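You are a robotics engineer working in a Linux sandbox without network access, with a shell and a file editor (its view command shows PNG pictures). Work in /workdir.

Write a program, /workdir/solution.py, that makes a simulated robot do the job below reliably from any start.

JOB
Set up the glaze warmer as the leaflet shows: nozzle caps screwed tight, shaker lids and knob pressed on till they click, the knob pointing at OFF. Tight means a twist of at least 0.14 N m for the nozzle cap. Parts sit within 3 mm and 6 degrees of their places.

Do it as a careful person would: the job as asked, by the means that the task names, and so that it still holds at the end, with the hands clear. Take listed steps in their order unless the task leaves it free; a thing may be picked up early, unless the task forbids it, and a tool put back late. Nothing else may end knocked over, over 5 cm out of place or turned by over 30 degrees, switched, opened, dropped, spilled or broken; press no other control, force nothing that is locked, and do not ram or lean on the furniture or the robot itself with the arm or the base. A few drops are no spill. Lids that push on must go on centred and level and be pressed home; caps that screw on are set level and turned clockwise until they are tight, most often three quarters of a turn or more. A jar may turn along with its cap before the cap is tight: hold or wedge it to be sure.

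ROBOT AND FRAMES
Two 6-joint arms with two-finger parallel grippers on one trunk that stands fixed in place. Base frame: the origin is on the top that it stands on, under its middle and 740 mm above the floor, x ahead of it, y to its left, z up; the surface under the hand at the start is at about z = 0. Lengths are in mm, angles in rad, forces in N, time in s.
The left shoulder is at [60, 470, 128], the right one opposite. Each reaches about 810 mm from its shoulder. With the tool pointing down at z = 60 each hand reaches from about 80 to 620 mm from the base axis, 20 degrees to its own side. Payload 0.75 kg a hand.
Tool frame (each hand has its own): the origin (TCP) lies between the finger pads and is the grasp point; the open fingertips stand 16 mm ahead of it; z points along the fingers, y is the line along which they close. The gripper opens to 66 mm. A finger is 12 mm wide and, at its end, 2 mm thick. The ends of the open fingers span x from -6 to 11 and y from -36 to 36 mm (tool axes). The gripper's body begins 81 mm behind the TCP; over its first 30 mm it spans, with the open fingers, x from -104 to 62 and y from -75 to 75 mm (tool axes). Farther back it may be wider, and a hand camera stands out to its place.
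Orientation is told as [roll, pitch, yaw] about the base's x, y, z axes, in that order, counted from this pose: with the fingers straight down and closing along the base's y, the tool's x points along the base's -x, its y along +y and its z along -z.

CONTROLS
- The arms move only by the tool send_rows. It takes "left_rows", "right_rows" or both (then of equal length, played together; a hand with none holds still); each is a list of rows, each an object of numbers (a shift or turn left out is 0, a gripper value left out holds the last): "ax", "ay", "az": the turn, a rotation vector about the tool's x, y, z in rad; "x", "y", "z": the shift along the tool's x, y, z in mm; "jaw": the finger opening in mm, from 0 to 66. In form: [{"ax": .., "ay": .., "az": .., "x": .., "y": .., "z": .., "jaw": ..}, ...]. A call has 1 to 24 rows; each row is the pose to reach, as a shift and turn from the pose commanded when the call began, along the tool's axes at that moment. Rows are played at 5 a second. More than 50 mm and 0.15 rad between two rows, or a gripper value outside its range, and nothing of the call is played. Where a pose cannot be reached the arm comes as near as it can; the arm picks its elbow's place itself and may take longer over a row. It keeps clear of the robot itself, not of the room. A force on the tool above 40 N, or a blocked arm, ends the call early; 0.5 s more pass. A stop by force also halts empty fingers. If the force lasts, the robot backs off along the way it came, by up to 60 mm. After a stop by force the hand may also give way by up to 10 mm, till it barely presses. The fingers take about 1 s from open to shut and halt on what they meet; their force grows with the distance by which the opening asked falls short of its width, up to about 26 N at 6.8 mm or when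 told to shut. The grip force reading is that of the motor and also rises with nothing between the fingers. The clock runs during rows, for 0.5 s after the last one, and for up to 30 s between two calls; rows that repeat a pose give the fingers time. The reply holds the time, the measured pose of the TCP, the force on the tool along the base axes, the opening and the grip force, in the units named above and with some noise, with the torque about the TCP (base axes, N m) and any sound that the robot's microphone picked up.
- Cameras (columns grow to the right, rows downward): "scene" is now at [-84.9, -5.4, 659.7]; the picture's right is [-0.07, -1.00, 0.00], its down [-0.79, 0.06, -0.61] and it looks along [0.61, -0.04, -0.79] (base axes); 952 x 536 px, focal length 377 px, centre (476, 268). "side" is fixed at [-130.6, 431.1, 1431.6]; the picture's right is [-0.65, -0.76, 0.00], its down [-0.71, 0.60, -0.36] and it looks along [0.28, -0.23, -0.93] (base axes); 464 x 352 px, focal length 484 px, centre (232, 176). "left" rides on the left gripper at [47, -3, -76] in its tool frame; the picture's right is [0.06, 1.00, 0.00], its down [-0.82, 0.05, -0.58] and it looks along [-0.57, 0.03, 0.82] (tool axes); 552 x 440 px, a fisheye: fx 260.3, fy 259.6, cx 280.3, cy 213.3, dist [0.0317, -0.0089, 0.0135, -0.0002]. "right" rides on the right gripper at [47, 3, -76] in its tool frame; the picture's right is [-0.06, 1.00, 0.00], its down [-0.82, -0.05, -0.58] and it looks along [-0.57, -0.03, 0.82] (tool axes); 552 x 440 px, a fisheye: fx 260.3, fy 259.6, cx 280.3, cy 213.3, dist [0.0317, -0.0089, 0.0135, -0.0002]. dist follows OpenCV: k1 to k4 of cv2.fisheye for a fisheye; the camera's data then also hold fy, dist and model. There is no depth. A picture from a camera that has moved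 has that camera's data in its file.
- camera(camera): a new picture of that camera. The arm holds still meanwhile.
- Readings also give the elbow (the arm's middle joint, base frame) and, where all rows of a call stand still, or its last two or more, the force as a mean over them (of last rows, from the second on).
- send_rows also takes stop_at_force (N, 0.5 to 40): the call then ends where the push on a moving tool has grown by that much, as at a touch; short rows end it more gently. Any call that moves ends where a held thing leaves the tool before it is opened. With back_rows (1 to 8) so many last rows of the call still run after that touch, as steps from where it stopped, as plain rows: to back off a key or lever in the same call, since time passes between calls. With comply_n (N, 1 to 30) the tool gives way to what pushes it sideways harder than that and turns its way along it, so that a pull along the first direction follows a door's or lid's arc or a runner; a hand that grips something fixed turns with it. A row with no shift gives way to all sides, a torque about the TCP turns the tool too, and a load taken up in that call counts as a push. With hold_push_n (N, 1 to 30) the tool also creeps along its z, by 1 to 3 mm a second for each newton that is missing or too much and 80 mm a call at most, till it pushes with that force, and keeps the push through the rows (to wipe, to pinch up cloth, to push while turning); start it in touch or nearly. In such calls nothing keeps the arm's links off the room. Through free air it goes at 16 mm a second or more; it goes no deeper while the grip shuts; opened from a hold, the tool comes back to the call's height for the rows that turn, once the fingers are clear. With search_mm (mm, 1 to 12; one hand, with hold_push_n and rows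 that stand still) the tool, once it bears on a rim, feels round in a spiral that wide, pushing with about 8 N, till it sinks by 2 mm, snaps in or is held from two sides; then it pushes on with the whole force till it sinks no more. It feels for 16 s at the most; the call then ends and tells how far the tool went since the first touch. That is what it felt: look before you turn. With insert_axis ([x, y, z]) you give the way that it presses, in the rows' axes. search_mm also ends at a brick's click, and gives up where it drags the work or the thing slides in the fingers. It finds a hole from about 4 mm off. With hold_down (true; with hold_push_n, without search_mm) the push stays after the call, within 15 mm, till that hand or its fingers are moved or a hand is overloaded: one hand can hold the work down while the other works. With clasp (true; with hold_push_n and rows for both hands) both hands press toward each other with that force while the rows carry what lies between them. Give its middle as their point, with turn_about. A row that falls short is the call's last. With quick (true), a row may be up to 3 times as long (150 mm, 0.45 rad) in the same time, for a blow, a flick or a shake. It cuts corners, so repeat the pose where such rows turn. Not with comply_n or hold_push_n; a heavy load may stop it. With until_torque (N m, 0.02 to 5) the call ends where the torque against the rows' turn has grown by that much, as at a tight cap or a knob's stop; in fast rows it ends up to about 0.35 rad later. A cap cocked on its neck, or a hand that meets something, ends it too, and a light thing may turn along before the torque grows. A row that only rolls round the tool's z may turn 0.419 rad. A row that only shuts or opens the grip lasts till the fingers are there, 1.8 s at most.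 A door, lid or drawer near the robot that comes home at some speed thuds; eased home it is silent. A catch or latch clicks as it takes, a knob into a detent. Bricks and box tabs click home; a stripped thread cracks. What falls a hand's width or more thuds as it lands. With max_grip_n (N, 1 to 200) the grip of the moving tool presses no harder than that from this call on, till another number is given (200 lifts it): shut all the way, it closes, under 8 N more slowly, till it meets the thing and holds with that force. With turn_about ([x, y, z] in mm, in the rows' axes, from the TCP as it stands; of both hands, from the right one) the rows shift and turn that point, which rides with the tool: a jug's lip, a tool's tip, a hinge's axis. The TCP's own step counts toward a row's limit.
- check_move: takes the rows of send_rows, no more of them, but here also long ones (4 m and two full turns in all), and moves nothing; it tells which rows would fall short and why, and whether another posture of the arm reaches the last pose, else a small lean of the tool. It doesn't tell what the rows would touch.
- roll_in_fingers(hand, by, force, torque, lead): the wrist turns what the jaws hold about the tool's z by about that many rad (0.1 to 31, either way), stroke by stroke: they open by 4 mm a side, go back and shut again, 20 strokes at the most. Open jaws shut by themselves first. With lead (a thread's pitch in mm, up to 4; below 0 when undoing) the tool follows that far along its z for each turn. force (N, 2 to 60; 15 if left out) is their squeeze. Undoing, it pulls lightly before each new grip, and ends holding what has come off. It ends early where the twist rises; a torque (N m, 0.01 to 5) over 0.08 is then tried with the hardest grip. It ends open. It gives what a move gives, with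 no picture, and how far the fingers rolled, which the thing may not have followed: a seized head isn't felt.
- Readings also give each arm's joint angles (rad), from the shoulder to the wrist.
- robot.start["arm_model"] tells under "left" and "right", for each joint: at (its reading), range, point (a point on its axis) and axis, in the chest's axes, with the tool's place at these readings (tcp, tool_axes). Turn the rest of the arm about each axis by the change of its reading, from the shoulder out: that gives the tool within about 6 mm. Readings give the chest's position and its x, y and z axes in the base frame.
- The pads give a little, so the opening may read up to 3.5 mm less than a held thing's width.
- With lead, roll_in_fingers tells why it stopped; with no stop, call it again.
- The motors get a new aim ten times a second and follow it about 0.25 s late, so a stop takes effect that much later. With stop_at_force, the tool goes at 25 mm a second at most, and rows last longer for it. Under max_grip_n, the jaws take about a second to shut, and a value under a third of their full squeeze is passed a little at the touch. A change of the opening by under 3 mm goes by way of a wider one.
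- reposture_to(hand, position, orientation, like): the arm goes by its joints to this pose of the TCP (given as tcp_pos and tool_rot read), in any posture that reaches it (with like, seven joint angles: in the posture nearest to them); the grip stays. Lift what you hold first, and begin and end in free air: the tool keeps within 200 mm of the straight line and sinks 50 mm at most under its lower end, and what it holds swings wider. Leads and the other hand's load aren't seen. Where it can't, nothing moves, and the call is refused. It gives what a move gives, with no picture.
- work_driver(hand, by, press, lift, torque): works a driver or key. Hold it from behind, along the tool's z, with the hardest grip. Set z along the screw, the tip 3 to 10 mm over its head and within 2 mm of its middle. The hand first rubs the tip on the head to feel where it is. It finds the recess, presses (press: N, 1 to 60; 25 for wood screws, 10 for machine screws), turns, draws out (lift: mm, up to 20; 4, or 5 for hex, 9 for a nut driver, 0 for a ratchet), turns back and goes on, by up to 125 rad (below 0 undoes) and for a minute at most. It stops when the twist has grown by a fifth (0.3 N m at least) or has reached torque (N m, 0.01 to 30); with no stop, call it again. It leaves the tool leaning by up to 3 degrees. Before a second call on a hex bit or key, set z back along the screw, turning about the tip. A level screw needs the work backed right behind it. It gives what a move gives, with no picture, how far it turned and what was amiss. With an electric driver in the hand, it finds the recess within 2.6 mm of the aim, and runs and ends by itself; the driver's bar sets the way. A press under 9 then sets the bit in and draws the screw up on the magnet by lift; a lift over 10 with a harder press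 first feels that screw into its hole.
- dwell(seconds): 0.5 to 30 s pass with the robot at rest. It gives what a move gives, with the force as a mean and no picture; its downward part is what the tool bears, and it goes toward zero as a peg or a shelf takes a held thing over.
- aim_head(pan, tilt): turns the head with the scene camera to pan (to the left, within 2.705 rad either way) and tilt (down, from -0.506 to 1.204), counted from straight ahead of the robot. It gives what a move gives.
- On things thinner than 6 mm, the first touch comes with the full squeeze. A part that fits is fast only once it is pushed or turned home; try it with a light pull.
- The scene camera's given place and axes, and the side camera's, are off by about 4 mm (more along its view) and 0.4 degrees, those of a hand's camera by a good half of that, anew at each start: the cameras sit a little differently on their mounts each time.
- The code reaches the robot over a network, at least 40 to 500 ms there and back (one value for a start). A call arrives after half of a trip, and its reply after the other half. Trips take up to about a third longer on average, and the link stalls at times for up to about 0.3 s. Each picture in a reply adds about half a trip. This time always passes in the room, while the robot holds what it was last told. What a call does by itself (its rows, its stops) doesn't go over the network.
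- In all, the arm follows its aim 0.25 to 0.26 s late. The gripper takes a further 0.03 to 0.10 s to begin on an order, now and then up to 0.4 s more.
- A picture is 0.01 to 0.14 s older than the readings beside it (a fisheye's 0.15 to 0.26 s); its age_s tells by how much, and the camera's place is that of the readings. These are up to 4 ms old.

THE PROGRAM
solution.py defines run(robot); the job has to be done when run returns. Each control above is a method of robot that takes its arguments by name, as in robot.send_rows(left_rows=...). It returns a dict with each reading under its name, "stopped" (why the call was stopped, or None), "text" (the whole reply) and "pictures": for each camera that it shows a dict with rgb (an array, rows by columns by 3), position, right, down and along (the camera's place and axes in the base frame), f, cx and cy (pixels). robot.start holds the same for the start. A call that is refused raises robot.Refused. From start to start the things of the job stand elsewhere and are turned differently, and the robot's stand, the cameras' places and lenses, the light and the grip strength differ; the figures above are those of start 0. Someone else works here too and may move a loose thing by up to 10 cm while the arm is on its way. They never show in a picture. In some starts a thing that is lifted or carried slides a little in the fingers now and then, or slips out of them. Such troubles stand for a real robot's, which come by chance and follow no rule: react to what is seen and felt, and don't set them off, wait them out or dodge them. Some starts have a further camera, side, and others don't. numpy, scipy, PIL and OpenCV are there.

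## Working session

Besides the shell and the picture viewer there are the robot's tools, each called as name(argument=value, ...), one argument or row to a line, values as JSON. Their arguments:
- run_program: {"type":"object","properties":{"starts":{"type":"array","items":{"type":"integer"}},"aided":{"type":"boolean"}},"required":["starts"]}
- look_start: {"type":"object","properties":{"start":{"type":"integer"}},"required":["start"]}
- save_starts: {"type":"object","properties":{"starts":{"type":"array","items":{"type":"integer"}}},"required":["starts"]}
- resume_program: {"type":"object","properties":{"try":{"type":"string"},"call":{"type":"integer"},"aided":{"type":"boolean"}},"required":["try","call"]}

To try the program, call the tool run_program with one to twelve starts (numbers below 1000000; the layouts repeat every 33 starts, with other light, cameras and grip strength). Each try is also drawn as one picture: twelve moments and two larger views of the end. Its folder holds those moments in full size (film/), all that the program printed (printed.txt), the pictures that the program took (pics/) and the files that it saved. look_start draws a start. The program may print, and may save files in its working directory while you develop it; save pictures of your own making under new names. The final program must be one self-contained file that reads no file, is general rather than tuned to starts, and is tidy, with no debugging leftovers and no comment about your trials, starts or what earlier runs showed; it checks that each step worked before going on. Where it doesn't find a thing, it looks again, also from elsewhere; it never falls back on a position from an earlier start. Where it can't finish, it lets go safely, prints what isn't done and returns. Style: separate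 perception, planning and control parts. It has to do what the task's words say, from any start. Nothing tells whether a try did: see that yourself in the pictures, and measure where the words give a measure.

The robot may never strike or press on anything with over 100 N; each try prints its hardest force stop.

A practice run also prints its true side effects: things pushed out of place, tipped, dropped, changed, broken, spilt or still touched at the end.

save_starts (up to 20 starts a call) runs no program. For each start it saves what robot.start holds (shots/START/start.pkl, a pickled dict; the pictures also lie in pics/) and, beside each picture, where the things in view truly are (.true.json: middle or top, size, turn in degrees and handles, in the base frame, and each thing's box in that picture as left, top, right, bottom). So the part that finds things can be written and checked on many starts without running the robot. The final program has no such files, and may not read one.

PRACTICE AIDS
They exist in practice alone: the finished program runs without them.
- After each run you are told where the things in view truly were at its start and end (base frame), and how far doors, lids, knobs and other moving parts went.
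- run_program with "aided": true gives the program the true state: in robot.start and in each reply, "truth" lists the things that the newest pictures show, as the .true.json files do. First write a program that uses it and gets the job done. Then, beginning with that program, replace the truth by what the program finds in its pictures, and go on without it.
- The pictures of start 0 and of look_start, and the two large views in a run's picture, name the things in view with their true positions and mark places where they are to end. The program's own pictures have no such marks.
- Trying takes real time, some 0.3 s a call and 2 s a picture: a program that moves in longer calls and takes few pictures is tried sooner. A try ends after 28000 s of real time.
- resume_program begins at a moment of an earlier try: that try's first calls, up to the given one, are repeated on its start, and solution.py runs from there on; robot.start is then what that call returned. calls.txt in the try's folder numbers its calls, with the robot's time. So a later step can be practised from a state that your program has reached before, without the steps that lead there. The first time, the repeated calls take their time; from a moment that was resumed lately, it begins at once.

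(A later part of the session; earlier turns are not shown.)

```bash
cd /workdir && cat src/c_picture.py
```

```text
# ======================================================================================
# Perception: pictures, and fitting poses to their edges
# ======================================================================================

def sample(image, pixels):
    """The image's values at pixel positions of shape (n, m, 2), interpolated."""
    return cv2.remap(image, pixels.astype(np.float32), None, cv2.INTER_LINEAR, borderMode=cv2.BORDER_REPLICATE)


def nearest(image, pixels):
    """The image's values at the pixels nearest to these positions."""
    return image[np.clip(pixels[..., 1] + 0.5, 0, image.shape[0] - 1).astype(np.int32),
                 np.clip(pixels[..., 0] + 0.5, 0, image.shape[1] - 1).astype(np.int32)]


def disc(radius):
    return cv2.getStructuringElement(cv2.MORPH_ELLIPSE, (2 * int(radius) + 1,) * 2)


def tones_of(rgb):
    """Log brightness and two log colour ratios, freed of the camera's exposure and colour cast by
    means of the table top and the board."""
    logs = np.log(cv2.GaussianBlur(rgb.astype(np.float32), (0, 0), 0.55) + 12)
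    tones = np.dstack([logs.mean(2), logs[..., 0] - logs[..., 1], logs[..., 1] - logs[..., 2]])
    offsets = np.vstack([tones[::4, ::4].reshape(-1, 3) - known for known in GROUND_TONES])
    offsets = offsets[abs(offsets[:, 0]) < 0.7]
    cast_ = np.zeros(3)
    for width in (0.04, 0.04, 0.03, 0.03, 0.025, 0.025, 0.025):
        weights = np.exp(-0.5 * (length(offsets[:, 1:] - cast_[1:]) / width) ** 2)
        cast_ = weights @ offsets / (weights.sum() + 20)
    return tones - cast_.astype(np.float32)


class Palette:
    """How likely each colour is for each material, tabulated over a grid of tones."""
    LOW, CELL, COUNT = np.array([2.6, -0.9, -0.7]), np.array([0.1, 0.02, 0.025]), (36, 105, 92)

    def __init__(self):
        tones = (self.LOW + self.CELL * lattice(*map(range, self.COUNT))).astype(np.float32)
        density = np.full((len(tones), UNKNOWN + 1), 0.1, np.float32)
        for material, share, *numbers in COLOURS:
            mean, deviation = np.float32(numbers[:3]), np.float32(numbers[3:])
            distance = (((tones - mean) / deviation) ** 2).sum(1)
            density[:, material] += share / (15 * deviation.prod()) * (1 + distance / 8) ** -5.5
        density[:, UNKNOWN] = density.max(1)
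        self.log = np.log(density)
        self.plausible = np.minimum(1, 3 * np.sqrt(density / density[:, UNKNOWN:]))

    def index(self, tones):
        cells = np.clip(np.rint((tones - self.LOW) / self.CELL), 0, np.array(self.COUNT) - 1).astype(np.int32)
        return np.ravel_multi_index(tuple(cells.transpose(2, 0, 1)), self.COUNT).astype(np.int32)


PALETTE = Palette()


class Picture:
    """One camera picture with its lens and the camera's pose (x right, y down, z along the view)."""

    def __init__(self, data):
        self.rgb = np.asarray(data["rgb"])
        self.size = np.array(self.rgb.shape[1::-1])
        self.focal = np.array([data["f"], data.get("fy", data["f"])])
        self.lens = np.array(data["dist"]) if data.get("model") == "fisheye" else None
        self.middle = np.array([data["cx"], data["cy"]]) - (0.5 if self.lens is None else 0)
        u, _, v = np.linalg.svd(np.array([data["right"], data["down"], data["along"]]).T)
        self.pose = pose(u @ v, data["position"])
        self.doubt = spread(0.5 * DEG, 5)
        self.valid = np.ones(self.rgb.shape[:2], bool)
        if self.lens is not None:
            rows, columns = np.indices(self.valid.shape)
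            self.valid = np.hypot(columns - self.middle[0], rows - self.middle[1]) < FISHEYE_CIRCLE
        self.colours = PALETTE.index(tones_of(self.rgb))
        red, green, blue = self.rgb.astype(np.float32).transpose(2, 0, 1)
        self.contrast = np.dstack([(red + green + blue) / 3 + 30, 2 * (red - green), 1.5 * ((red + green) / 2 - blue)])

    @property
    def eye(self):
        return self.pose[:3, 3]

    def _bend(self, angle):
        square = angle * angle
        k1, k2, k3, k4 = self.lens
        return angle * (1 + square * (k1 + square * (k2 + square * (k3 + square * k4))))

    def project(self, points):
        local = (points - self.eye) @ self.pose[:3, :3]
        if self.lens is None:
            scale = 1 / np.maximum(local[..., 2], 1e-3)
        else:
            radius = np.maximum(np.hypot(local[..., 0], local[..., 1]), 1e-9)
            scale = self._bend(np.arctan2(radius, local[..., 2])) / radius
        return local[..., :2] * scale[..., None] * self.focal + self.middle

    def rays(self, pixels):
        flat = (pixels - self.middle) / self.focal
        radius = np.maximum(length(flat), 1e-9)
        if self.lens is None:
            angle = np.arctan(radius)
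        else:
            angle = target = np.minimum(radius, 1.6)
            for _ in range(7):
                angle = angle * target / self._bend(angle)
        local = np.concatenate([flat * (np.sin(angle) / radius)[..., None], np.cos(angle)[..., None]], axis=-1)
        return local @ self.pose[:3, :3].T

    def shows(self, pixels):
        """Whether these pixels lie in the usable part of the picture."""
        index = np.clip(np.rint(pixels), 0, self.size - 1).astype(int)
        return np.all((pixels > 2) & (pixels < self.size - 3), axis=-1) & self.valid[index[..., 1], index[..., 0]]

    def scale_at(self, point):
        """Pixels per mm at a point."""
        offset = point - self.eye
        return self.focal[0] / max(length(offset) if self.lens is not None else offset @ self.pose[:3, 2], 1)


class Contour:
    """The lines that a body draws in a picture, and the picture's edges beside them."""
    STEP = 0.5

    def __init__(self, picture, body, others=(), limit=260):
        self.picture, self.body = picture, body
        points, spans = body.outline(picture.eye)
        pixels = picture.project(points)
        extent = length(picture.project(points + 0.1 * spans) - pixels) * 10
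        keep = np.flatnonzero(picture.shows(pixels) & (extent > 0.05))
        total = extent[keep].sum()
        if len(keep) > limit:
            keep = keep[np.unique(np.searchsorted(np.cumsum(extent[keep]), (np.arange(limit) + 0.5) * total / limit))]
            extent = np.maximum(extent, total / limit)
        sight = points[keep] - picture.eye
        depth, _ = cast([body] + [other for other in others if other is not body], picture.eye, unit(sight))
        keep = keep[depth > length(sight) - 1.5]
        self.points = carry(inverse(body.pose), points[keep])
        self.tangents = unit(spans[keep]) @ body.pose[:3, :3]
        self.extent = extent[keep]
        self.pixels, self.normals = self.trace()
        beside = self.pixels[:, None] + np.array([[-1.0], [1.0]]) * self.normals[:, None]
        self.materials = cast([body], picture.eye, picture.rays(beside.reshape(-1, 2)))[1].reshape(-1, 2)

    def __len__(self):
        return len(self.points)

    def trace(self):
        """Pixel positions and unit normals of the contour's pieces at the present poses."""
        pixels = self.picture.project(carry(self.body.pose, self.points))
        along = unit(self.picture.project(carry(self.body.pose, self.points + 0.1 * self.tangents)) - pixels)
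        return pixels, along[:, ::-1] * [1, -1]

    def scan(self, reach):
        """Finds the edges within `reach` pixels across each piece: their offsets and strengths (0 to 1)."""
        self.pixels, self.normals = self.trace()
        steps = np.arange(-reach - 1.5, reach + 1.6, self.STEP)
        across = self.pixels[:, None] + steps[:, None] * self.normals[:, None]
        along = (self.normals[:, ::-1] * [1, -1])[:, None]
        values = sum(sample(self.picture.contrast, across + shift * along) for shift in (-1.2, 0, 1.2)) / 3
        slope = length(values[:, 4:] + values[:, 3:-1] - values[:, 1:-3] - values[:, :-4]) / 3
        before, here, after = slope[:, :-2], slope[:, 1:-1], slope[:, 2:]
        peak = (here > before) & (here >= after) & self.picture.shows(across[:, 3:-3])
        self.offsets = steps[3:-3] + peak * self.STEP * (after - before) / np.maximum(4 * here - 2 * (before + after), 1e-6)
        self.strengths = peak * here ** 2 / (here ** 2 + (EDGE_SLOPE * values[:, 3:-3, 0]) ** 2)
        colours = nearest(self.picture.colours, across)
        for side, beside in enumerate((colours[:, :-6], colours[:, 6:])):
            own, other = self.materials[:, side, None], self.materials[:, 1 - side, None]
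            self.strengths *= np.where(own >= 0, 0.1 + 0.9 * PALETTE.plausible[beside, own],
                                       1 - 0.3 * PALETTE.plausible[beside, other])

    def match(self, blur):
        """For each piece, the way to its likeliest edge (pixels), the weight of that match, and how
        the piece moves across the picture per mm."""
        points = carry(self.body.pose, self.points)
        pixels = self.picture.project(points[:, None] + np.r_[[[0, 0, 0]], 0.05 * np.eye(3)])
        moved = np.einsum("nij,nj->ni", pixels - self.pixels[:, None], self.normals)
        gaps = self.offsets - moved[:, :1]
        odds = self.strengths ** 2 * np.exp(-0.5 * (gaps / blur) ** 2)
        total = odds.sum(1) + 1e-9
        return points, (odds * gaps).sum(1) / total, total / (total + 0.1), (moved[:, 1:] - moved[:, :1]) / 0.05

    def support(self, blur=0.9):
        """The share of the contour that lies on edges of the picture."""
        if not len(self):
            return 0.0
        self.scan(2.5)
        return float(np.average((self.strengths * np.exp(-0.5 * (self.offsets / blur) ** 2)).max(1), weights=self.extent))


def fit(pairs, free, scenery, blurs, ties=()):
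    """Moves the `free` pictures and bodies so that the contours of the (picture, body) `pairs` come to
    lie on edges.  Their poses and doubts are the prior and are replaced by the result.  `blurs` are
    the match widths in pixels, coarse to fine.  A tie is (body, function) where the function gives
    the gradient and the value, in standard deviations, of a quantity that should be zero."""
    slots = {id(item): slice(6 * k, 6 * k + 6) for k, item in enumerate(free)}
    priors = [(item, item.pose, np.linalg.inv(item.doubt)) for item in free]
    for blur in blurs:
        contours = [Contour(picture, body, scenery, 700 if len(body.solids) > 5 else 220) for picture, body in pairs]
        contours = [contour for contour in contours if len(contour) > 3]
        for contour in contours:
            contour.scan(np.ceil(2.5 * blur + 1))
        for _ in range(4):
            matrix, pull = np.zeros((6 * len(free),) * 2), np.zeros(6 * len(free))
            for item, mean, information in priors:
                slot = slots[id(item)]
                matrix[slot, slot] += information
                pull[slot] -= information @ twist_between(mean, item.pose)
            for item, function in ties:
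                gradient, value = function(item)
                slot = slots[id(item)]
                matrix[slot, slot] += np.outer(gradient, gradient)
                pull[slot] -= gradient * value
            for contour in contours:
                points, gaps, weights, rates = contour.match(blur)
                rows = np.zeros((len(points), len(pull)))
                for item, sign in ((contour.body, 1), (contour.picture, -1)):
                    if id(item) in slots:
                        rows[:, slots[id(item)]] = sign * np.c_[cross(points - item.pose[:3, 3], rates), rates]
                weights = weights * np.minimum(contour.extent / 8, 1) / (0.3 + 0.25 * blur) ** 2
                matrix += rows.T @ (rows * weights[:, None])
                pull += rows.T @ (gaps * weights)
            step = np.linalg.solve(matrix, pull)
            for item in free:
                item.pose = twisted(item.pose, step[slots[id(item)]])
    covariance = np.linalg.inv(matrix)
    for item in free:
        item.doubt = covariance[slots[id(item)], slots[id(item)]]
```

```bash
cd /workdir && cat dev/pshapes.py; cat dev/colours.py | cut -c1-200 | head -60
```

```text
FISHEYE_CIRCLE=280; EDGE_SLOPE=0.05
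(TABLE,WOOD,CREAM,WHITE,STEEL,BLACK,BROWN,PINK,GREEN,RED,YELLOW,BLUE,PAN,UNKNOWN)=range(14)
GROUND_TONES=np.array([(5.05,-.125,.13),(4.92,.22,.345)])
exec(open("/workdir/dev/colours.py").read())
P0=dict(
 station=dict(hx=93,hy=136,deck=40,step=-5,top=83,cx0=5,cx1=84,cy=114,floor=20,rx=-54,ry=39,rp=60,ri=22,ro=25.5,rz=47,dx0=-88,dx1=-13,dy0=-127,dy1=-58,kx=-48,ky=-92,kr=8,kz=42,sr=3,sz=52,bx=47,by=0,bhx=155,bhy=420,px=167,py=-330,pr=12,pz=55),
 insert=dict(hx=111.5,hy=38,h=66,tab=16,H=86,wall=2,ledge=6,lz=56,fl=2),
 plate=dict(hx=107.5,hy=33.5,t=4,H=22,w0=-76,wp=60,wh=23,fin=2,fy=18,hole=91,hr=3.5),
 bottle=dict(h=21,r=7,z1=80,z2=93,z3=102,r3=14.5,rn=13,H=118,ri=10.5),
 shaker=dict(r=20,z1=44,z2=50,rn=19,H=60,ri=16.5),
 cap=dict(r=16.3,h=17,rt=15.3,rn=5.5,r2=2,H=42,ri=13.5),
 lid=dict(r=21.5,h=12,r2=19,h2=15,H=16),
 thermo=dict(rs=2.5,z1=42,r1=7,z2=65,r2=16.5,H=77),
 knob=dict(r=16,h=6,w=6.5,x0=-14.5,x1=10,x2=19,H=21,l0=4,l1=17.5,lw=1.5))
def build(n,p,col=None):
    p=type('P',(),p)
    if n=='station':
        return [blocks([(1,-p.hx,p.hx,-p.hy,p.hy,12,p.deck),(1,p.step,p.hx,-p.hy,p.hy,12,p.top),(0,p.cx0,p.cx1,-p.cy,p.cy,p.floor,p.top)],CREAM,4),
          *[lathe([(p.ro,p.deck,c),(p.ro,p.rz,c),(p.ri,p.rz,c),(p.ri,p.deck,c)],(p.rx,p.ry+k*p.rp,0)) for k,c in((1,RED),(0,YELLOW),(-1,BLUE))],
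          patch(p.dx0,p.dx1,p.dy0,p.dy1,p.deck+.3,BLACK),
          lathe([(p.kr,p.deck,STEEL),(p.kr,p.kz,STEEL),(p.sr,p.kz,STEEL),(p.sr,p.sz,STEEL),(0,p.sz,STEEL)],(p.kx,p.ky,0),4),
          lathe([(10,0,WOOD,p.bhx-10,p.bhy-10),(10,12,WOOD,p.bhx-10,p.bhy-10),(0,12,WOOD)],(p.bx,p.by,0),3,7.3),
          lathe([(p.pr,12,WOOD),(p.pr,p.pz,WOOD),(3.5,p.pz,BLACK),(0,p.pz,BLACK)],(p.px,p.py,0),5)]
    if n=='insert':
        a,b=p.hx-p.wall,p.hy-p.wall
        return [blocks([(1,-p.hx,p.hx,-p.hy,p.hy,0,p.h),(1,-p.tab,p.tab,-p.hy,p.hy,0,p.H),(0,-a,a,-b,b,p.lz,p.H),(0,-a+p.ledge,a-p.ledge,-b,b,p.fl,p.H)],PAN,4.1)]
    if n=='plate':
        return [blocks([(1,-p.hx,p.hx,-p.hy,p.hy,0,p.t)]+[(0,p.w0+k*p.wp-p.wh,p.w0+k*p.wp+p.wh,-p.wh,p.wh,0,p.t) for k in range(3)]+[(1,p.w0+k*p.wp-p.fin,p.w0+k*p.wp+p.fin,-p.fy,p.fy,0,p.H) for k in (.5,1.5)],BLACK,4.1),
           lathe([(p.hr,p.t+.05,BLACK),(0,p.t+.05,BLACK)],(p.hole,0,0),4)]
    if n=='bottle':
        f=(p.h-p.r,)*2
        return [lathe([(0,0,col),(p.r,0,col,*f),(p.r,p.z1,WHITE,*f),(p.r,p.z2,WHITE,*f),(p.r3,p.z3,WHITE),(p.rn,p.z3+1.5,WHITE),(p.rn,p.H,WHITE),(p.ri,p.H,col),(0,p.H-1,col)],steps=5)]
    if n=='shaker':
        return [lathe([(0,0,col),(p.r,0,col),(p.r,p.z1,WHITE),(p.r,p.z2,WHITE),(p.rn,p.z2+1.5,WHITE),(p.rn,p.H,WHITE),(p.ri,p.H,col),(0,p.H-1,col)])]
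    if n=='cap':
        return [lathe([(0,14,WHITE),(p.ri,14,WHITE),(p.ri,0,WHITE),(p.r,0,WHITE),(p.r,p.h,WHITE),(p.rn,p.h+1,WHITE),(p.r2,p.H,WHITE),(0,p.H,WHITE)])]
    if n=='lid':
        return [lathe([(0,0,STEEL),(p.r,0,STEEL),(p.r,p.h,STEEL),(p.r2,p.h2,STEEL),(0,p.H,STEEL)])]
    if n=='thermo':
        return [lathe([(0,0,STEEL),(p.rs,4,STEEL),(p.rs,p.z1,STEEL),(p.r1,p.z1,STEEL),(p.r1,p.z2,STEEL),(p.r2,p.z2,STEEL),(p.r2,p.H,STEEL),(0,p.H,STEEL)],steps=6)]
    if n=='knob':
        return [lathe([(0,0,BLACK),(p.r,0,BLACK),(p.r,p.h,BLACK),(0,p.h,BLACK)]),
          hull([(x,y,z) for x,y in((p.x0,-p.w),(p.x0,p.w),(p.x1,-p.w),(p.x1,p.w),(p.x2,0)) for z in(p.h,p.H)],BLACK),
          patch(p.l0,p.l1,-p.lw,p.lw,p.H+.2,WHITE)]
KIND={'water insert':('insert',None),'well plate':('plate',None),'chocolate glaze bottle':('bottle',BROWN),'strawberry glaze bottle':('bottle',PINK),'pandan glaze bottle':('bottle',GREEN),
'red sugar shaker':('shaker',RED),'yellow sugar shaker':('shaker',YELLOW),'blue sugar shaker':('shaker',BLUE),'dial thermometer':('thermo',None),'nozzle cap':('cap',None),'shaker lid':('lid',None),'heat knob':('knob',None)}
def finger(s):
    return [hull([(x,s*y,z) for x,y,z in pts],BLACK) for pts in (
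      [(9.5,0,16),(0,0,16),(9.5,2,16),(0,2,16),(-21,5,-55),(-21,22,-55),(20,22,-34),(20.5,6,-36)],
      [(x,y,z) for y in(7,24) for x,z in((20,-36),(27,-47),(28,-57),(21,-82),(-17,-82),(-17,-55))])]
def finger_mask(pic,tool,gap,grow=9):
    m=np.zeros(pic.valid.shape,'u1')
    for s in(-1,1):
        for so in finger(s):
            u=pic.project(carry(tool,np.r_[so.corners,so.points]+[0,s*gap/2,0]))
            cv2.fillConvexPoly(m,cv2.convexHull(np.clip(u,-2000,2000).astype('i4')),1)
    m=cv2.dilate(m,cv2.getStructuringElement(cv2.MORPH_ELLIPSE,(2*grow+1,)*2)); m[405:]=1
    pic.valid&=m==0
def draw(pic,bodies,s=2,crop=None):
    im=cv2.resize(pic.rgb[...,::-1],None,fx=s,fy=s,interpolation=cv2.INTER_CUBIC)
    for b in bodies:
        c=Contour(pic,b,bodies,2000)
        if len(c):
            for u in c.trace()[0]: cv2.circle(im,tuple(np.rint((u+.5)*s*16-8).astype(int)),12,(255,0,255),-1,cv2.LINE_AA,4)
    cs,_=cv2.findContours(cv2.resize(pic.valid.astype('u1'),im.shape[1::-1],interpolation=0),cv2.RETR_LIST,cv2.CHAIN_APPROX_NONE); cv2.drawContours(im,cs,-1,(255,128,0),1)
    return im
COLOURS = [
    (TABLE, 0.87, 5.10, -0.118, 0.124, 0.12, 0.014, 0.014),
    (TABLE, 0.13, 4.79, -0.126, 0.143, 0.17, 0.020, 0.017),
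    (WOOD, 0.52, 5.00, 0.205, 0.334, 0.15, 0.017, 0.032),
    (WOOD, 0.35, 4.87, 0.234, 0.371, 0.15, 0.019, 0.027),
    (WOOD, 0.13, 4.59, 0.237, 0.349, 0.21, 0.020, 0.031),
    (CREAM, 0.45, 5.29, 0.035, 0.108, 0.19, 0.015, 0.025),
    (CREAM, 0.38, 4.93, 0.054, 0.164, 0.21, 0.016, 0.026),
    (CREAM, 0.17, 4.78, 0.116, 0.226, 0.16, 0.021, 0.021),
    (WHITE, 0.45, 5.38, 0.019, 0.057, 0.12, 0.016, 0.021),
    (WHITE, 0.38, 5.13, 0.034, 0.092, 0.16, 0.018, 0.021),
    (WHITE, 0.17, 4.84, 0.069, 0.154, 0.17, 0.043, 0.032),
    (STEEL, 0.48, 5.00, 0.010, 0.048, 0.19, 0.012, 0.021),
    (STEEL, 0.26, 5.44, 0.004, 0.007, 0.15, 0.013, 0.021),
    (STEEL, 0.12, 4.89, 0.036, 0.086, 0.18, 0.021, 0.023),
    (STEEL, 0.09, 4.61, 0.215, 0.328, 0.17, 0.025, 0.042),
    (STEEL, 0.05, 4.77, 0.120, 0.174, 0.17, 0.030, 0.040),
    (BLACK, 0.54, 4.03, -0.008, 0.006, 0.21, 0.017, 0.028),
    (BLACK, 0.40, 4.63, 0.004, 0.002, 0.37, 0.014, 0.018),
    (BLACK, 0.07, 3.90, 0.080, 0.129, 0.38, 0.036, 0.064),
    (BROWN, 0.53, 3.86, 0.379, 0.448, 0.19, 0.034, 0.032),
    (BROWN, 0.26, 4.09, 0.182, 0.201, 0.22, 0.087, 0.053),
    (BROWN, 0.21, 4.18, 0.300, 0.412, 0.25, 0.025, 0.037),
    (PINK, 0.46, 4.89, 0.540, -0.096, 0.14, 0.070, 0.027),
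    (PINK, 0.28, 4.77, 0.345, 0.039, 0.24, 0.110, 0.053),
    (PINK, 0.26, 4.67, 0.592, 0.004, 0.15, 0.039, 0.052),
    (GREEN, 0.46, 4.62, -0.264, 0.438, 0.17, 0.049, 0.096),
    (GREEN, 0.37, 4.53, -0.388, 0.685, 0.16, 0.027, 0.084),
    (GREEN, 0.16, 4.45, -0.216, 0.785, 0.14, 0.084, 0.083),
    (RED, 0.39, 4.24, 0.736, 0.139, 0.18, 0.142, 0.029),
    (RED, 0.33, 4.17, 0.656, 0.351, 0.17, 0.093, 0.035),
    (RED, 0.28, 4.67, 0.677, 0.072, 0.16, 0.086, 0.019),
    (YELLOW, 0.51, 4.80, 0.167, 0.797, 0.18, 0.024, 0.129),
    (YELLOW, 0.49, 4.39, 0.228, 0.858, 0.17, 0.038, 0.138),
    (BLUE, 0.36, 4.56, -0.331, -0.248, 0.33, 0.039, 0.025),
    (BLUE, 0.35, 4.54, -0.442, -0.300, 0.22, 0.043, 0.023),
    (BLUE, 0.28, 4.33, -0.223, -0.146, 0.26, 0.062, 0.058),
    (PAN, 0.45, 4.49, 0.023, 0.056, 0.24, 0.023, 0.025),
    (PAN, 0.23, 4.60, -0.006, 0.118, 0.15, 0.068, 0.030),
    (PAN, 0.13, 4.41, 0.212, 0.313, 0.19, 0.020, 0.035),
    (PAN, 0.12, 4.47, 0.136, 0.206, 0.17, 0.031, 0.036),
    (PAN, 0.08, 5.20, 0.009, 0.010, 0.36, 0.013, 0.026),
]
```

```bash
cd /workdir && rm dev/ba1.pkl dev/ba2.pkl && cat dev/ba1.py dev/ba2.py dev/ba3.py dev/truth.py dev/mont.py dev/gmm.py; cat exp/*.py; cat solution.py | tail -40
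```

```text
import sys,pickle,glob,time; sys.path.insert(0,'/workdir/dev')
for f in('src/a_geometry.py','dev/pshapes.py','src/c_picture.py'): exec(open('/workdir/'+f).read())
from mont import mont
np.set_printoptions(precision=2,suppress=True,linewidth=200)
def tool_pose(r,h):
    a=r[h+'_tool_rot']; return pose(turn(Z*a[2])@turn(Y*a[1])@turn(X*a[0])@np.diag([-1.,1,-1]),r[h+'_tcp_pos'])
def oriented(pic,blur):
    t=cv2.GaussianBlur(pic.tones,(0,0),0.7); gx=cv2.Sobel(t,-1,1,0)/8; gy=cv2.Sobel(t,-1,0,1)/8
    a,b,c=(gx*gx).sum(2),(gx*gy).sum(2),(gy*gy).sum(2); n=(a+c+EDGE_SLOPE**2)
    return cv2.GaussianBlur(np.dstack([(a-c)/n,2*b/n])*pic.valid[...,None].astype('f4'),(0,0),blur)
def coarse(pic,bodies,n=1500,keep=4):
    cs=[c for c in (Contour(pic,b,bodies,250 if len(b.solids)>5 else 25) for b in bodies) if len(c)]
    pts=np.vstack([carry(c.body.pose,c.points) for c in cs]); nr=np.vstack([c.trace()[1] for c in cs]); w=np.concatenate([c.extent for c in cs])
    d=np.c_[nr[:,0]**2-nr[:,1]**2,2*nr[:,0]*nr[:,1]]*w[:,None]/w.sum()
    O=oriented(pic,3.); rng=np.random.default_rng(0); L=np.linalg.cholesky(pic.doubt)
    z=rng.normal(size=(n,6))
    for s in (.3,.15,None):
        tw=z@L.T; q=pts-pic.eye-tw[:,None,3:]; q=q-cross(tw[:,None,:3],q)
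        sc=(sample(O,pic.project(q+pic.eye))*d).sum((1,2))-.001*(z*z).sum(1)
        o=np.argsort(-sc)
        if s: z=np.repeat(z[o[:n//30]],15,0); z=z+s*rng.normal(size=z.shape)
    return tw[o[0]]
if __name__=='__main__':
  out=[]
  for run in sorted(glob.glob('runs/00[34]*')):
    log=pickle.load(open(run+'/log.pkl','rb')); tr={}
    for n,k,r in log:
        for t in r.get('truth',[]): tr[t['name'],tuple(np.round(np.array(t['centre'])/30))]=t
    tr=list(tr.values()); pl=[t for t in tr if t['name']=='well plate'][0]['centre']
    st=Body(build('station',P0['station']),pose(None,(pl[0]-37,pl[1]-285,0))); st.kind='station'; st.col=None
    B=[st]
    for t in tr:
        if t['tilt']==0:
            k,c=KIND[t['name']]; R=turn(Z*t['yaw']*DEG)
            if k=='knob': R=R@turn(-Z*np.pi/2)
            b=Body(build(k,P0[k],c),pose(R,np.array([*t['centre'][:2],t['foot_top_z'][0]])-(R[:,0]*1.5 if k=='knob' else 0))); b.kind=k; b.col=c; B.append(b)
    pics=[]
    for i,(n,k,r) in enumerate(log):
        if 'left_tcp_pos' in r: last=r
        for h,d in r['pictures'].items():
            if h=='side' or (h=='scene' and i==0): continue
            p=Picture(d); p.cam=h; p.given=p.pose; p.i=i; t0=time.time()
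            if h!='scene':
                p.tool=tool_pose(last,h); p.gap=last[h+'_finger_gap']; p.q=np.delete(last[h+'_joint angles'],2); finger_mask(p,p.tool,p.gap)
                Lv=lever(p.eye-p.tool[:3,3]); p.doubt=Lv@spread(2.5*DEG,5)@Lv.T
                p.pose=twisted(p.pose,coarse(p,B))
            fit([(p,b) for b in B],[p],B,(4,2.5,1.5,1))
            p.sup=Contour(p,st,B).support(); pics.append(p)
    print(run,' '.join(f'{p.cam[0]}{p.sup:.2f}' for p in pics),time.time()-t0)
    out.append((run,B,pics,tr))
  pickle.dump(out,open('dev/ba1.pkl','wb'))
  run,B,pics,tr=out[0]
  mont([draw(pics[i],B,1.5) for i in (0,1,9,10)],2,'v/a.png')
exec(open('/workdir/dev/ba1.py').read().split("if __name__")[0])
from scipy.spatial import cKDTree
import copy
def ba(out,P,blurs,fixed=(),intr=True):
  Pi=copy.deepcopy(P)
  idx={}; n=0
  for k in P:
    idx[k]=np.arange(n,n+len(P[k])); n+=len(P[k])
  for run,B,pics,tr in out:
    for o in B+pics:
        idx[id(o)]=np.arange(n,n+6); n+=6
        if not hasattr(o,'given'): o.given=o.pose
    for h in('scene','left','right'): idx[run,h]=np.arange(n,n+3); n+=3
    for p in pics:
        if not hasattr(p,'f0'): p.f0=p.focal.copy(); p.m0=p.middle.copy()
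  for blur in blurs:
    D={}
    for k in P:
        def feat(p):
            S=build(k,p,0); t=unit(np.vstack([s.spans for s in S])); return np.c_[np.vstack([s.points for s in S]),3*abs(t),1.*np.vstack([s.sides.sum(1) for s in S])]
        f=feat(P[k]); d=[]
        for a in P[k]:
            for eps in (.05,-.05):
                g=feat({**P[k],a:P[k][a]+eps})
                if len(g)==len(f): break
            dd=(g[cKDTree(g).query(f)[1],:3]-f[:,:3])/eps; dd[length(dd)>4]=0; d.append(dd)
        D[k]=cKDTree(f[:,:3]),np.stack(d,1)
    H=np.zeros((n,n)); g=np.zeros(n); cache={}; tot=np.zeros(3)
    def prior(i,info,e): H[np.ix_(i,i)]+=info; g[i]-=info@e
    for k in P: prior(idx[k],np.diag([1e5 if (k,a) in fixed else 1/4 for a in P[k]]),np.array([P[k][a]-Pi[k][a] for a in P[k]]))
    for run,B,pics,tr in out:
        for b in B:
            if (b.kind,b.col) not in cache: cache[b.kind,b.col]=build(b.kind,P[b.kind],b.col)
            b.solids=cache[b.kind,b.col]
            C=spread([1e-5,1e-5,1e-5],[5,5,.01]) if b.kind=='station' else spread([1e-4,1e-4,.4*DEG],[.2,.2,.02])
            if b.kind=='knob': C=spread([1e-4,1e-4,.4*DEG],[1,1,.02])
            prior(idx[id(b)],np.linalg.inv(getattr(b,'C',C)),twist_between(b.given,b.pose))
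        for h in('scene','left','right'):
            p=[p for p in pics if p.cam==h]
            prior(idx[run,h],np.diag([1e4,.1,.1] if intr else [1e12,1e6,1e6]),np.r_[p[0].focal[0]/p[0].f0[0]-1,p[0].middle-p[0].m0] if p else np.zeros(3))
        for p in pics:
            prior(idx[id(p)],np.linalg.inv(spread(.4*DEG,4) if p.cam=='scene' else spread(3*DEG,8)),twist_between(p.given,p.pose)); p.n=0
            for b in B:
                c=Contour(p,b,B,700 if b.kind=='station' else 200)
                if len(c)<4: continue
                c.scan(np.ceil(2.5*blur+1)); pts,gaps,w,rates=c.match(blur)
                tot+=[w.sum(),len(w),(w*gaps**2).sum()]; p.n+=w.sum()
                tree,d=D[b.kind]; dl=d[tree.query(c.points)[1]]
                J=np.c_[cross(pts-b.pose[:3,3],rates),rates,-cross(pts-p.eye,rates),-rates,np.einsum('nkj,nj->nk',dl,rates@b.pose[:3,:3]),((c.pixels-p.middle)*c.normals).sum(1),c.normals]
                i=np.r_[idx[id(b)],idx[id(p)],idx[b.kind],idx[run,p.cam]]; w=w*np.minimum(c.extent/8,1)/(.3+.25*blur)**2
                H[np.ix_(i,i)]+=J.T@(J*w[:,None]); g[i]+=J.T@(gaps*w)
    s=np.linalg.solve(H,g)*1.15
    for k in P:
        for a,v in zip(P[k],s[idx[k]]): P[k][a]=round(float(P[k][a]+np.clip(v,-1.5,1.5)),2)
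    for run,B,pics,tr in out:
        for o in B+pics: o.pose=twisted(o.pose,s[idx[id(o)]])
        for p in pics: e=s[idx[run,p.cam]]; p.focal=p.focal*(1+e[0]); p.middle=p.middle+e[1:]
    print(blur,'match %.3f rms %.3f'%(tot[0]/tot[1],np.sqrt(tot[2]/tot[0])),flush=True)
  for k in P: print(k,' '.join(f'{a}={v:.1f}' for a,v in P[k].items()))
  for run,B,pics,tr in out:
    print(run[5:],B[0].pose[:2,3]-B[0].given[:2,3],*[np.r_[100*(p.focal[0]/p.f0[0]-1),p.middle-p.m0] for h in('scene','left','right') for p in [p for p in pics if p.cam==h][:1]])
if __name__=='__main__':
  out=pickle.load(open('dev/ba1.pkl','rb')); P=copy.deepcopy(P0)
  P['station'].update(ri=21,ro=24,rz=48)
  ba(out,P,(2.5,2.5,2,2,2,2,1.5,1.5,1.5,1.2,1.2,1,1,1,1,.8,.8,.8))
  pickle.dump((out,P),open('dev/ba2.pkl','wb'))
  run,B,pics,tr=out[0]
  mont([draw(pics[i],B,1.5) for i in (9,20)],2,'v/a.png')
exec(open('/workdir/dev/ba2.py').read().split("if __name__=")[0])
out,P=pickle.load(open('dev/ba2.pkl','rb'))
for run,B,pics,tr in out:
    B[0].given=B[0].pose=shifted(B[0].given,[-8,0,0]); B[0].C=spread(1e-5,.05)
    pics[:]=[p for p in pics if p.n>100 and p.i not in(82,109,66,68,70,72,93,95,97,99)]
    for p in pics:
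        del p.tones; q=Picture(dict(rgb=p.rgb,f=1,cx=0,cy=0,right=X,down=Y,along=Z,position=X)); p.colours=q.colours; p.contrast=q.contrast
for k in('insert','cap','lid','knob'): P[k]=dict(P0[k])
P['plate'].update(t=4,H=22);P['bottle'].update(rn=11.5,H=118,r3=14,z3=102);P['shaker'].update(z1=43,z2=50,rn=18.3,H=60)
ba(out,P,(2,1.5,1.5,1.2,1.2,1,1,1,.8,.8,.8),fixed=[('insert','wall')])
for run,B,pics,tr in out:
    for p in pics: del p.colours,p.contrast
pickle.dump((out,P),open('dev/ba3.pkl','wb'))
import json,glob
def things(k):
    out={}
    for f in sorted(glob.glob(f'/workdir/shots/{k}/pics/*.true.json')):
        for t in json.load(open(f))['things']:
            out[(t['name'],tuple(t['centre']))]=t
    return list(out.values())
if __name__=='__main__':
    import collections
    by=collections.defaultdict(list)
    for k in range(40):
        for t in things(k): by[t['name']].append((k,t))
    for n,l in by.items():
        print(n, {tuple(t['size']) for k,t in l}, {a for k,t in l for a in t}-{'name','centre','size','yaw','tilt','foot_top_z','box'})
        print('  '+' '.join(f"{k}:{t['centre'][0]:.0f},{t['centre'][1]:.0f},{t['centre'][2]:.0f}"+(f"/y{t['yaw']:.0f}" if n in('water insert','well plate','heat knob') else '')+(f"/T{t['tilt']}" if t['tilt']>1 else '') for k,t in l if k<35 and (n not in('nozzle cap','shaker lid') or t['tilt']>1)))
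import cv2, numpy as np, sys
def mont(ims, cols, out=None, labels=None):
    h=max(i.shape[0] for i in ims); w=max(i.shape[1] for i in ims)
    rows=(len(ims)+cols-1)//cols
    M=np.zeros((rows*h,cols*w,3),np.uint8)
    for k,i in enumerate(ims):
        if i.ndim==2: i=cv2.cvtColor(i,cv2.COLOR_GRAY2BGR)
        i=i.copy()
        if labels: cv2.putText(i,str(labels[k]),(3,14),0,0.45,(0,255,255),1)
        M[k//cols*h:k//cols*h+i.shape[0],k%cols*w:k%cols*w+i.shape[1]]=i
    if out: cv2.imwrite(out,M)
    return M
names='TABLE,WOOD,CREAM,WHITE,STEEL,BLACK,BROWN,PINK,GREEN,RED,YELLOW,BLUE,PAN'.split(',')
def label(p,B,rng=np.random.default_rng(0)):
    H,W=p.valid.shape; u=lattice(np.arange(0,H,2),np.arange(0,W,2))[:,::-1]
    m=cast(B,p.eye,p.rays(u))[1].reshape(H//2,W//2).astype('i2'); m[~p.valid[::2,::2]]=-1
    k=cv2.getStructuringElement(cv2.MORPH_CROSS,(3,3))
    ok=(cv2.erode(m,k)==cv2.dilate(m,k))&(m>=0)&(m<13); F=tones_of(p.rgb)[::2,::2][ok]; m=m[ok]
    i=np.concatenate([rng.permutation(np.flatnonzero(m==k))[:300] for k in range(13)])
    return F[i],m[i]
def gmm(D):
    F=np.vstack([d[0] for d in D]); M=np.concatenate([d[1] for d in D]); rng=np.random.default_rng(0); txt='COLOURS = [\n'
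    for k,n in enumerate([2,3,3,3,5,3,3,3,3,3,2,3,5]):
        x=F[M==k]; best=None
        for rep in range(4):
            mu=x[rng.integers(len(x),size=n)].astype(float); sd=np.tile(x.std(0),(n,1)); w=np.ones(n)/n
            for it in range(40):
                d=(((x[:,None]-mu)/sd)**2).sum(2); p=w/(15*sd.prod(1))*(1+d/8)**-5.5; t=p.sum(1,keepdims=True)+(.5 if k<3 else .03); r=p/t; u=r*11/(8+d)
                mu=u.T@x/u.sum(0)[:,None]; sd=np.sqrt((u[...,None]*(x[:,None]-mu)**2).sum(0)/r.sum(0)[:,None]+np.array([.07,.008,.01])**2); w=r.sum(0)/r.sum()
            if best is None or np.log(t).sum()>best[0]: best=np.log(t).sum(),w,mu,sd
        _,w,mu,sd=best
        for j in np.argsort(-w): txt+=f'    ({names[k]}, {w[j]:.2f}, {mu[j,0]:.2f}, {mu[j,1]:.3f}, {mu[j,2]:.3f}, {sd[j,0]:.2f}, {sd[j,1]:.3f}, {sd[j,2]:.3f}),\n'
    open('/workdir/dev/colours.py','w').write(txt+']\n'); return txt
import numpy as np, cv2, pickle, time
from scipy.spatial.transform import Rotation as Ro
DOWN=np.diag([-1.,1,-1])
def rot(v): return Ro.from_rotvec(v).as_matrix()
def rvec(R): return Ro.from_matrix(R).as_rotvec()
def rpy(r,p,y): return Ro.from_euler('xyz',[r,p,y]).as_matrix()@DOWN
class Rig:
    def __init__(s,robot):
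        s.r=robot; s.last=robot.start; s.log=[('start',{},robot.start)]
        s.cmd={h:s.pose(h) for h in('left','right')}
    def pose(s,h): return rpy(*s.last[h+'_tool_rot']),np.array(s.last[h+'_tcp_pos'])
    def call(s,n,**k):
        t=time.time(); r=getattr(s.r,n)(**k)
        if 'left_tcp_pos' in r: s.last=r
        r['real']=time.time()-t; r['cmd']=dict(s.cmd)
        s.log.append((n,k,r)); return r
    def go(s,h,R,p,jaw=None,step=35,hold=1,**kw):
        R0,p0=s.cmd[h]; d=R0.T@(np.array(p,float)-p0); w=rvec(R0.T@R)
        n=max(1,int(np.ceil(max(np.linalg.norm(d)/step,np.linalg.norm(w)/0.14))))
        if n+hold>24:
            s.go(h,R0@rot(w/2),p0+R0@d/2,jaw,step,0,**kw); return s.go(h,R,p,jaw,step,hold,**kw)
        rows=[dict(zip(('x','y','z','ax','ay','az'),map(float,np.r_[d,w]*min(1,i/n)))) for i in range(1,n+1+hold)]
        if jaw is not None:
            for r in rows: r['jaw']=jaw
        s.cmd[h]=(R,np.array(p,float))
        r=s.call('send_rows',**{h+'_rows':rows},**kw)
        Rm,pm=s.pose(h)
        print(len(s.log)-1,h,np.round(p),'err',np.round(pm-p,1),np.round(np.degrees(rvec(Rm@R.T)),1),'F',r[h+'_force'],r['stopped'],list(r['pictures']),'real %.1f'%r['real'],r['clock'])
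        return r
    def save(s): pickle.dump(s.log,open('log.pkl','wb'))
CAM=np.array([47,0,-75.]); ALONG=np.array([-.574,0,.819])
def view(target,dist,yaw,pitch):
    R=rpy(0,pitch,yaw); return R,np.array(target)-R@(CAM+ALONG*dist)
def both(g,T,jaw=None,step=45,hold=1):
    D={h:np.r_[g.cmd[h][0].T@(np.array(p,float)-g.cmd[h][1]),rvec(g.cmd[h][0].T@R)] for h,(R,p) in T.items()}
    n=max(1,*[int(np.ceil(max(np.linalg.norm(d[:3])/step,np.linalg.norm(d[3:])/0.145))) for d in D.values()])
    k={h+'_rows':[dict(zip(('x','y','z','ax','ay','az'),map(float,d*min(1,i/n))),**({} if jaw is None else {'jaw':jaw})) for i in range(1,n+1+hold)] for h,d in D.items()}
    for h,(R,p) in T.items(): g.cmd[h]=(R,np.array(p,float))
    r=g.call('send_rows',**k)
    if r['stopped']: print(r['stopped'])
def Rz(a): c,s=np.cos(a),np.sin(a); return np.array([[c,-s,0],[s,c,0],[0,0,1.]])
def Ry(a): c,s=np.cos(a),np.sin(a); return np.array([[c,0,s],[0,1,0],[-s,0,c]])
L1,A1,L2,L3=305.9,0.196,300.,199.7
def fk(h,q):
    s=-1 if h=='left' else 1; S=np.array([60,-470.*s,128.1])
    R1=Rz(s*q[0]); E=S+R1@Ry(q[1]+A1)[:,2]*L1; R3=R1@Ry(q[1]+q[2]); W=E+R3[:,2]*L2
    R4=R3@Rz(s*q[3]); R5=R4@Ry(q[4]); R=R5@Rz(s*q[5]); p=W+R[:,2]*L3
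    ax=np.array([[0,0,s],R1[:,1],R1[:,1],s*R3[:,2],R4[:,1],s*R[:,2]]); pt=np.array([S,S,E,W,W,W])
    return R,p,np.r_[np.cross(ax,p-pt).T,ax.T]
def ik(h,R,p):
    s=-1 if h=='left' else 1; d=p-R[:,2]*L3-np.array([60,-470.*s,128.1]); D=np.linalg.norm(d)
    if D>L1+L2-1.5: return None
    a=np.arctan2(d[1],d[0]); up=np.arccos(d[2]/D)-np.arccos((L1**2+D*D-L2**2)/2/L1/D)
    q2=up-A1; q3=np.arccos((D*D-L1**2-L2**2)/2/L1/L2)+A1
    M=(Rz(a)@Ry(q2+q3)).T@R
    q=np.array([s*a,q2,q3,s*np.arctan2(M[1,2],M[0,2]),np.arccos(M[2,2]),s*np.arctan2(M[2,1],-M[2,0])])
    if q[4]>2.17 or q[1]>1.2 or abs(q[5])>2.95: return None
    return q
def joints(r,h): return np.delete(np.array(r[h+'_joint angles']),2)
    if q[4]>2.17 or q[1]>1.2 or abs(q[5])>2.95: return None
    return q
def joints(r,h): return np.delete(np.array(r[h+'_joint angles']),2)
def run(robot):
    g=Rig(robot); print('t0',time.time()%10000)
    plate=[t for t in robot.start['truth'] if t['name']=='well plate'][0]['centre']
    o=np.array([plate[0]-320,plate[1]-315,0.])
    def fit(h,R,p):
        p=np.array(p,float); S=np.array([60,470*(1 if h=='left' else -1),p[2]])
        for i in range(40):
            if ik(h,R,p+0.04*(p-S)) is not None: break
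            p=p+0.02*(S-p)
        else: print('no ik',h,p)
        return R,p
    def mir(x,y,z,pitch,yaw,roll=0,off=o):
        return {'left':fit('left',rpy(roll,pitch,yaw),off+[x,y,z]),'right':fit('right',rpy(-roll,pitch,-yaw),off+[x,-y,z])}
    def pics(*c):
        for a in c: g.call('camera',camera=a)
    try:
        both(g,mir(330,560,330,0,0,off=0*o)); pics('scene')
        both(g,mir(200,300,230,.3,-.6)); pics('left','right')
        both(g,mir(420,330,220,.3,-.3)); pics('left','right')
        both(g,mir(430,160,180,.2,-.6)); pics('left','right')
        if plate[:2]==[320,315] or plate[:2]==[320,365]:
            rng=np.random.default_rng(int(plate[1]))
            for base in (mir(330,170,180,0,-.8,off=0*o),mir(280,380,180,0,-.3,off=0*o)):
                both(g,base)
                cur=np.zeros(6)
                for i in range(22):
                    s=rng.choice([1,2,5,12]); cur=cur*(0.3 if s>10 else 1)+rng.normal(size=6)*s*np.r_[.6,.6,.6,.002,.002,.002]
                    both(g,{h:(rot(cur[3:])@R,p+cur[:3]) for h,(R,p) in base.items()},hold=int(rng.choice([0,1])))
                    if i%8==7: g.call('dwell',seconds=1.5)
            for h,other in (('left','right'),('right','left')):
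                both(g,{other:mir(300,420,250,0,-.4,off=0*o)[other],h:mir(230,40,170,0,-.8)[h]})
                p0=g.cmd[h][1]; R0=g.cmd[h][0]
                for d in ([0,0,0],[8,0,0],[0,0,0],[0,8,0],[0,0,0],[0,0,-25],[0,0,0]):
                    both(g,{h:(R0,p0+d)}); pics(h)
                for a,jaw in (((230,40,170,0,0),40),((270,40,170,0,-1.6),25),((340,40,170,0,-2.6),10),((200,60,170,-.6,-.8),0),((240,60,170,0,-.8,.6),66),((240,60,170,0,-.8,-.6),66)):
                    both(g,{h:mir(*a)[h]},jaw); pics(h)
    finally: g.save(); print('t1',time.time()%10000)
```

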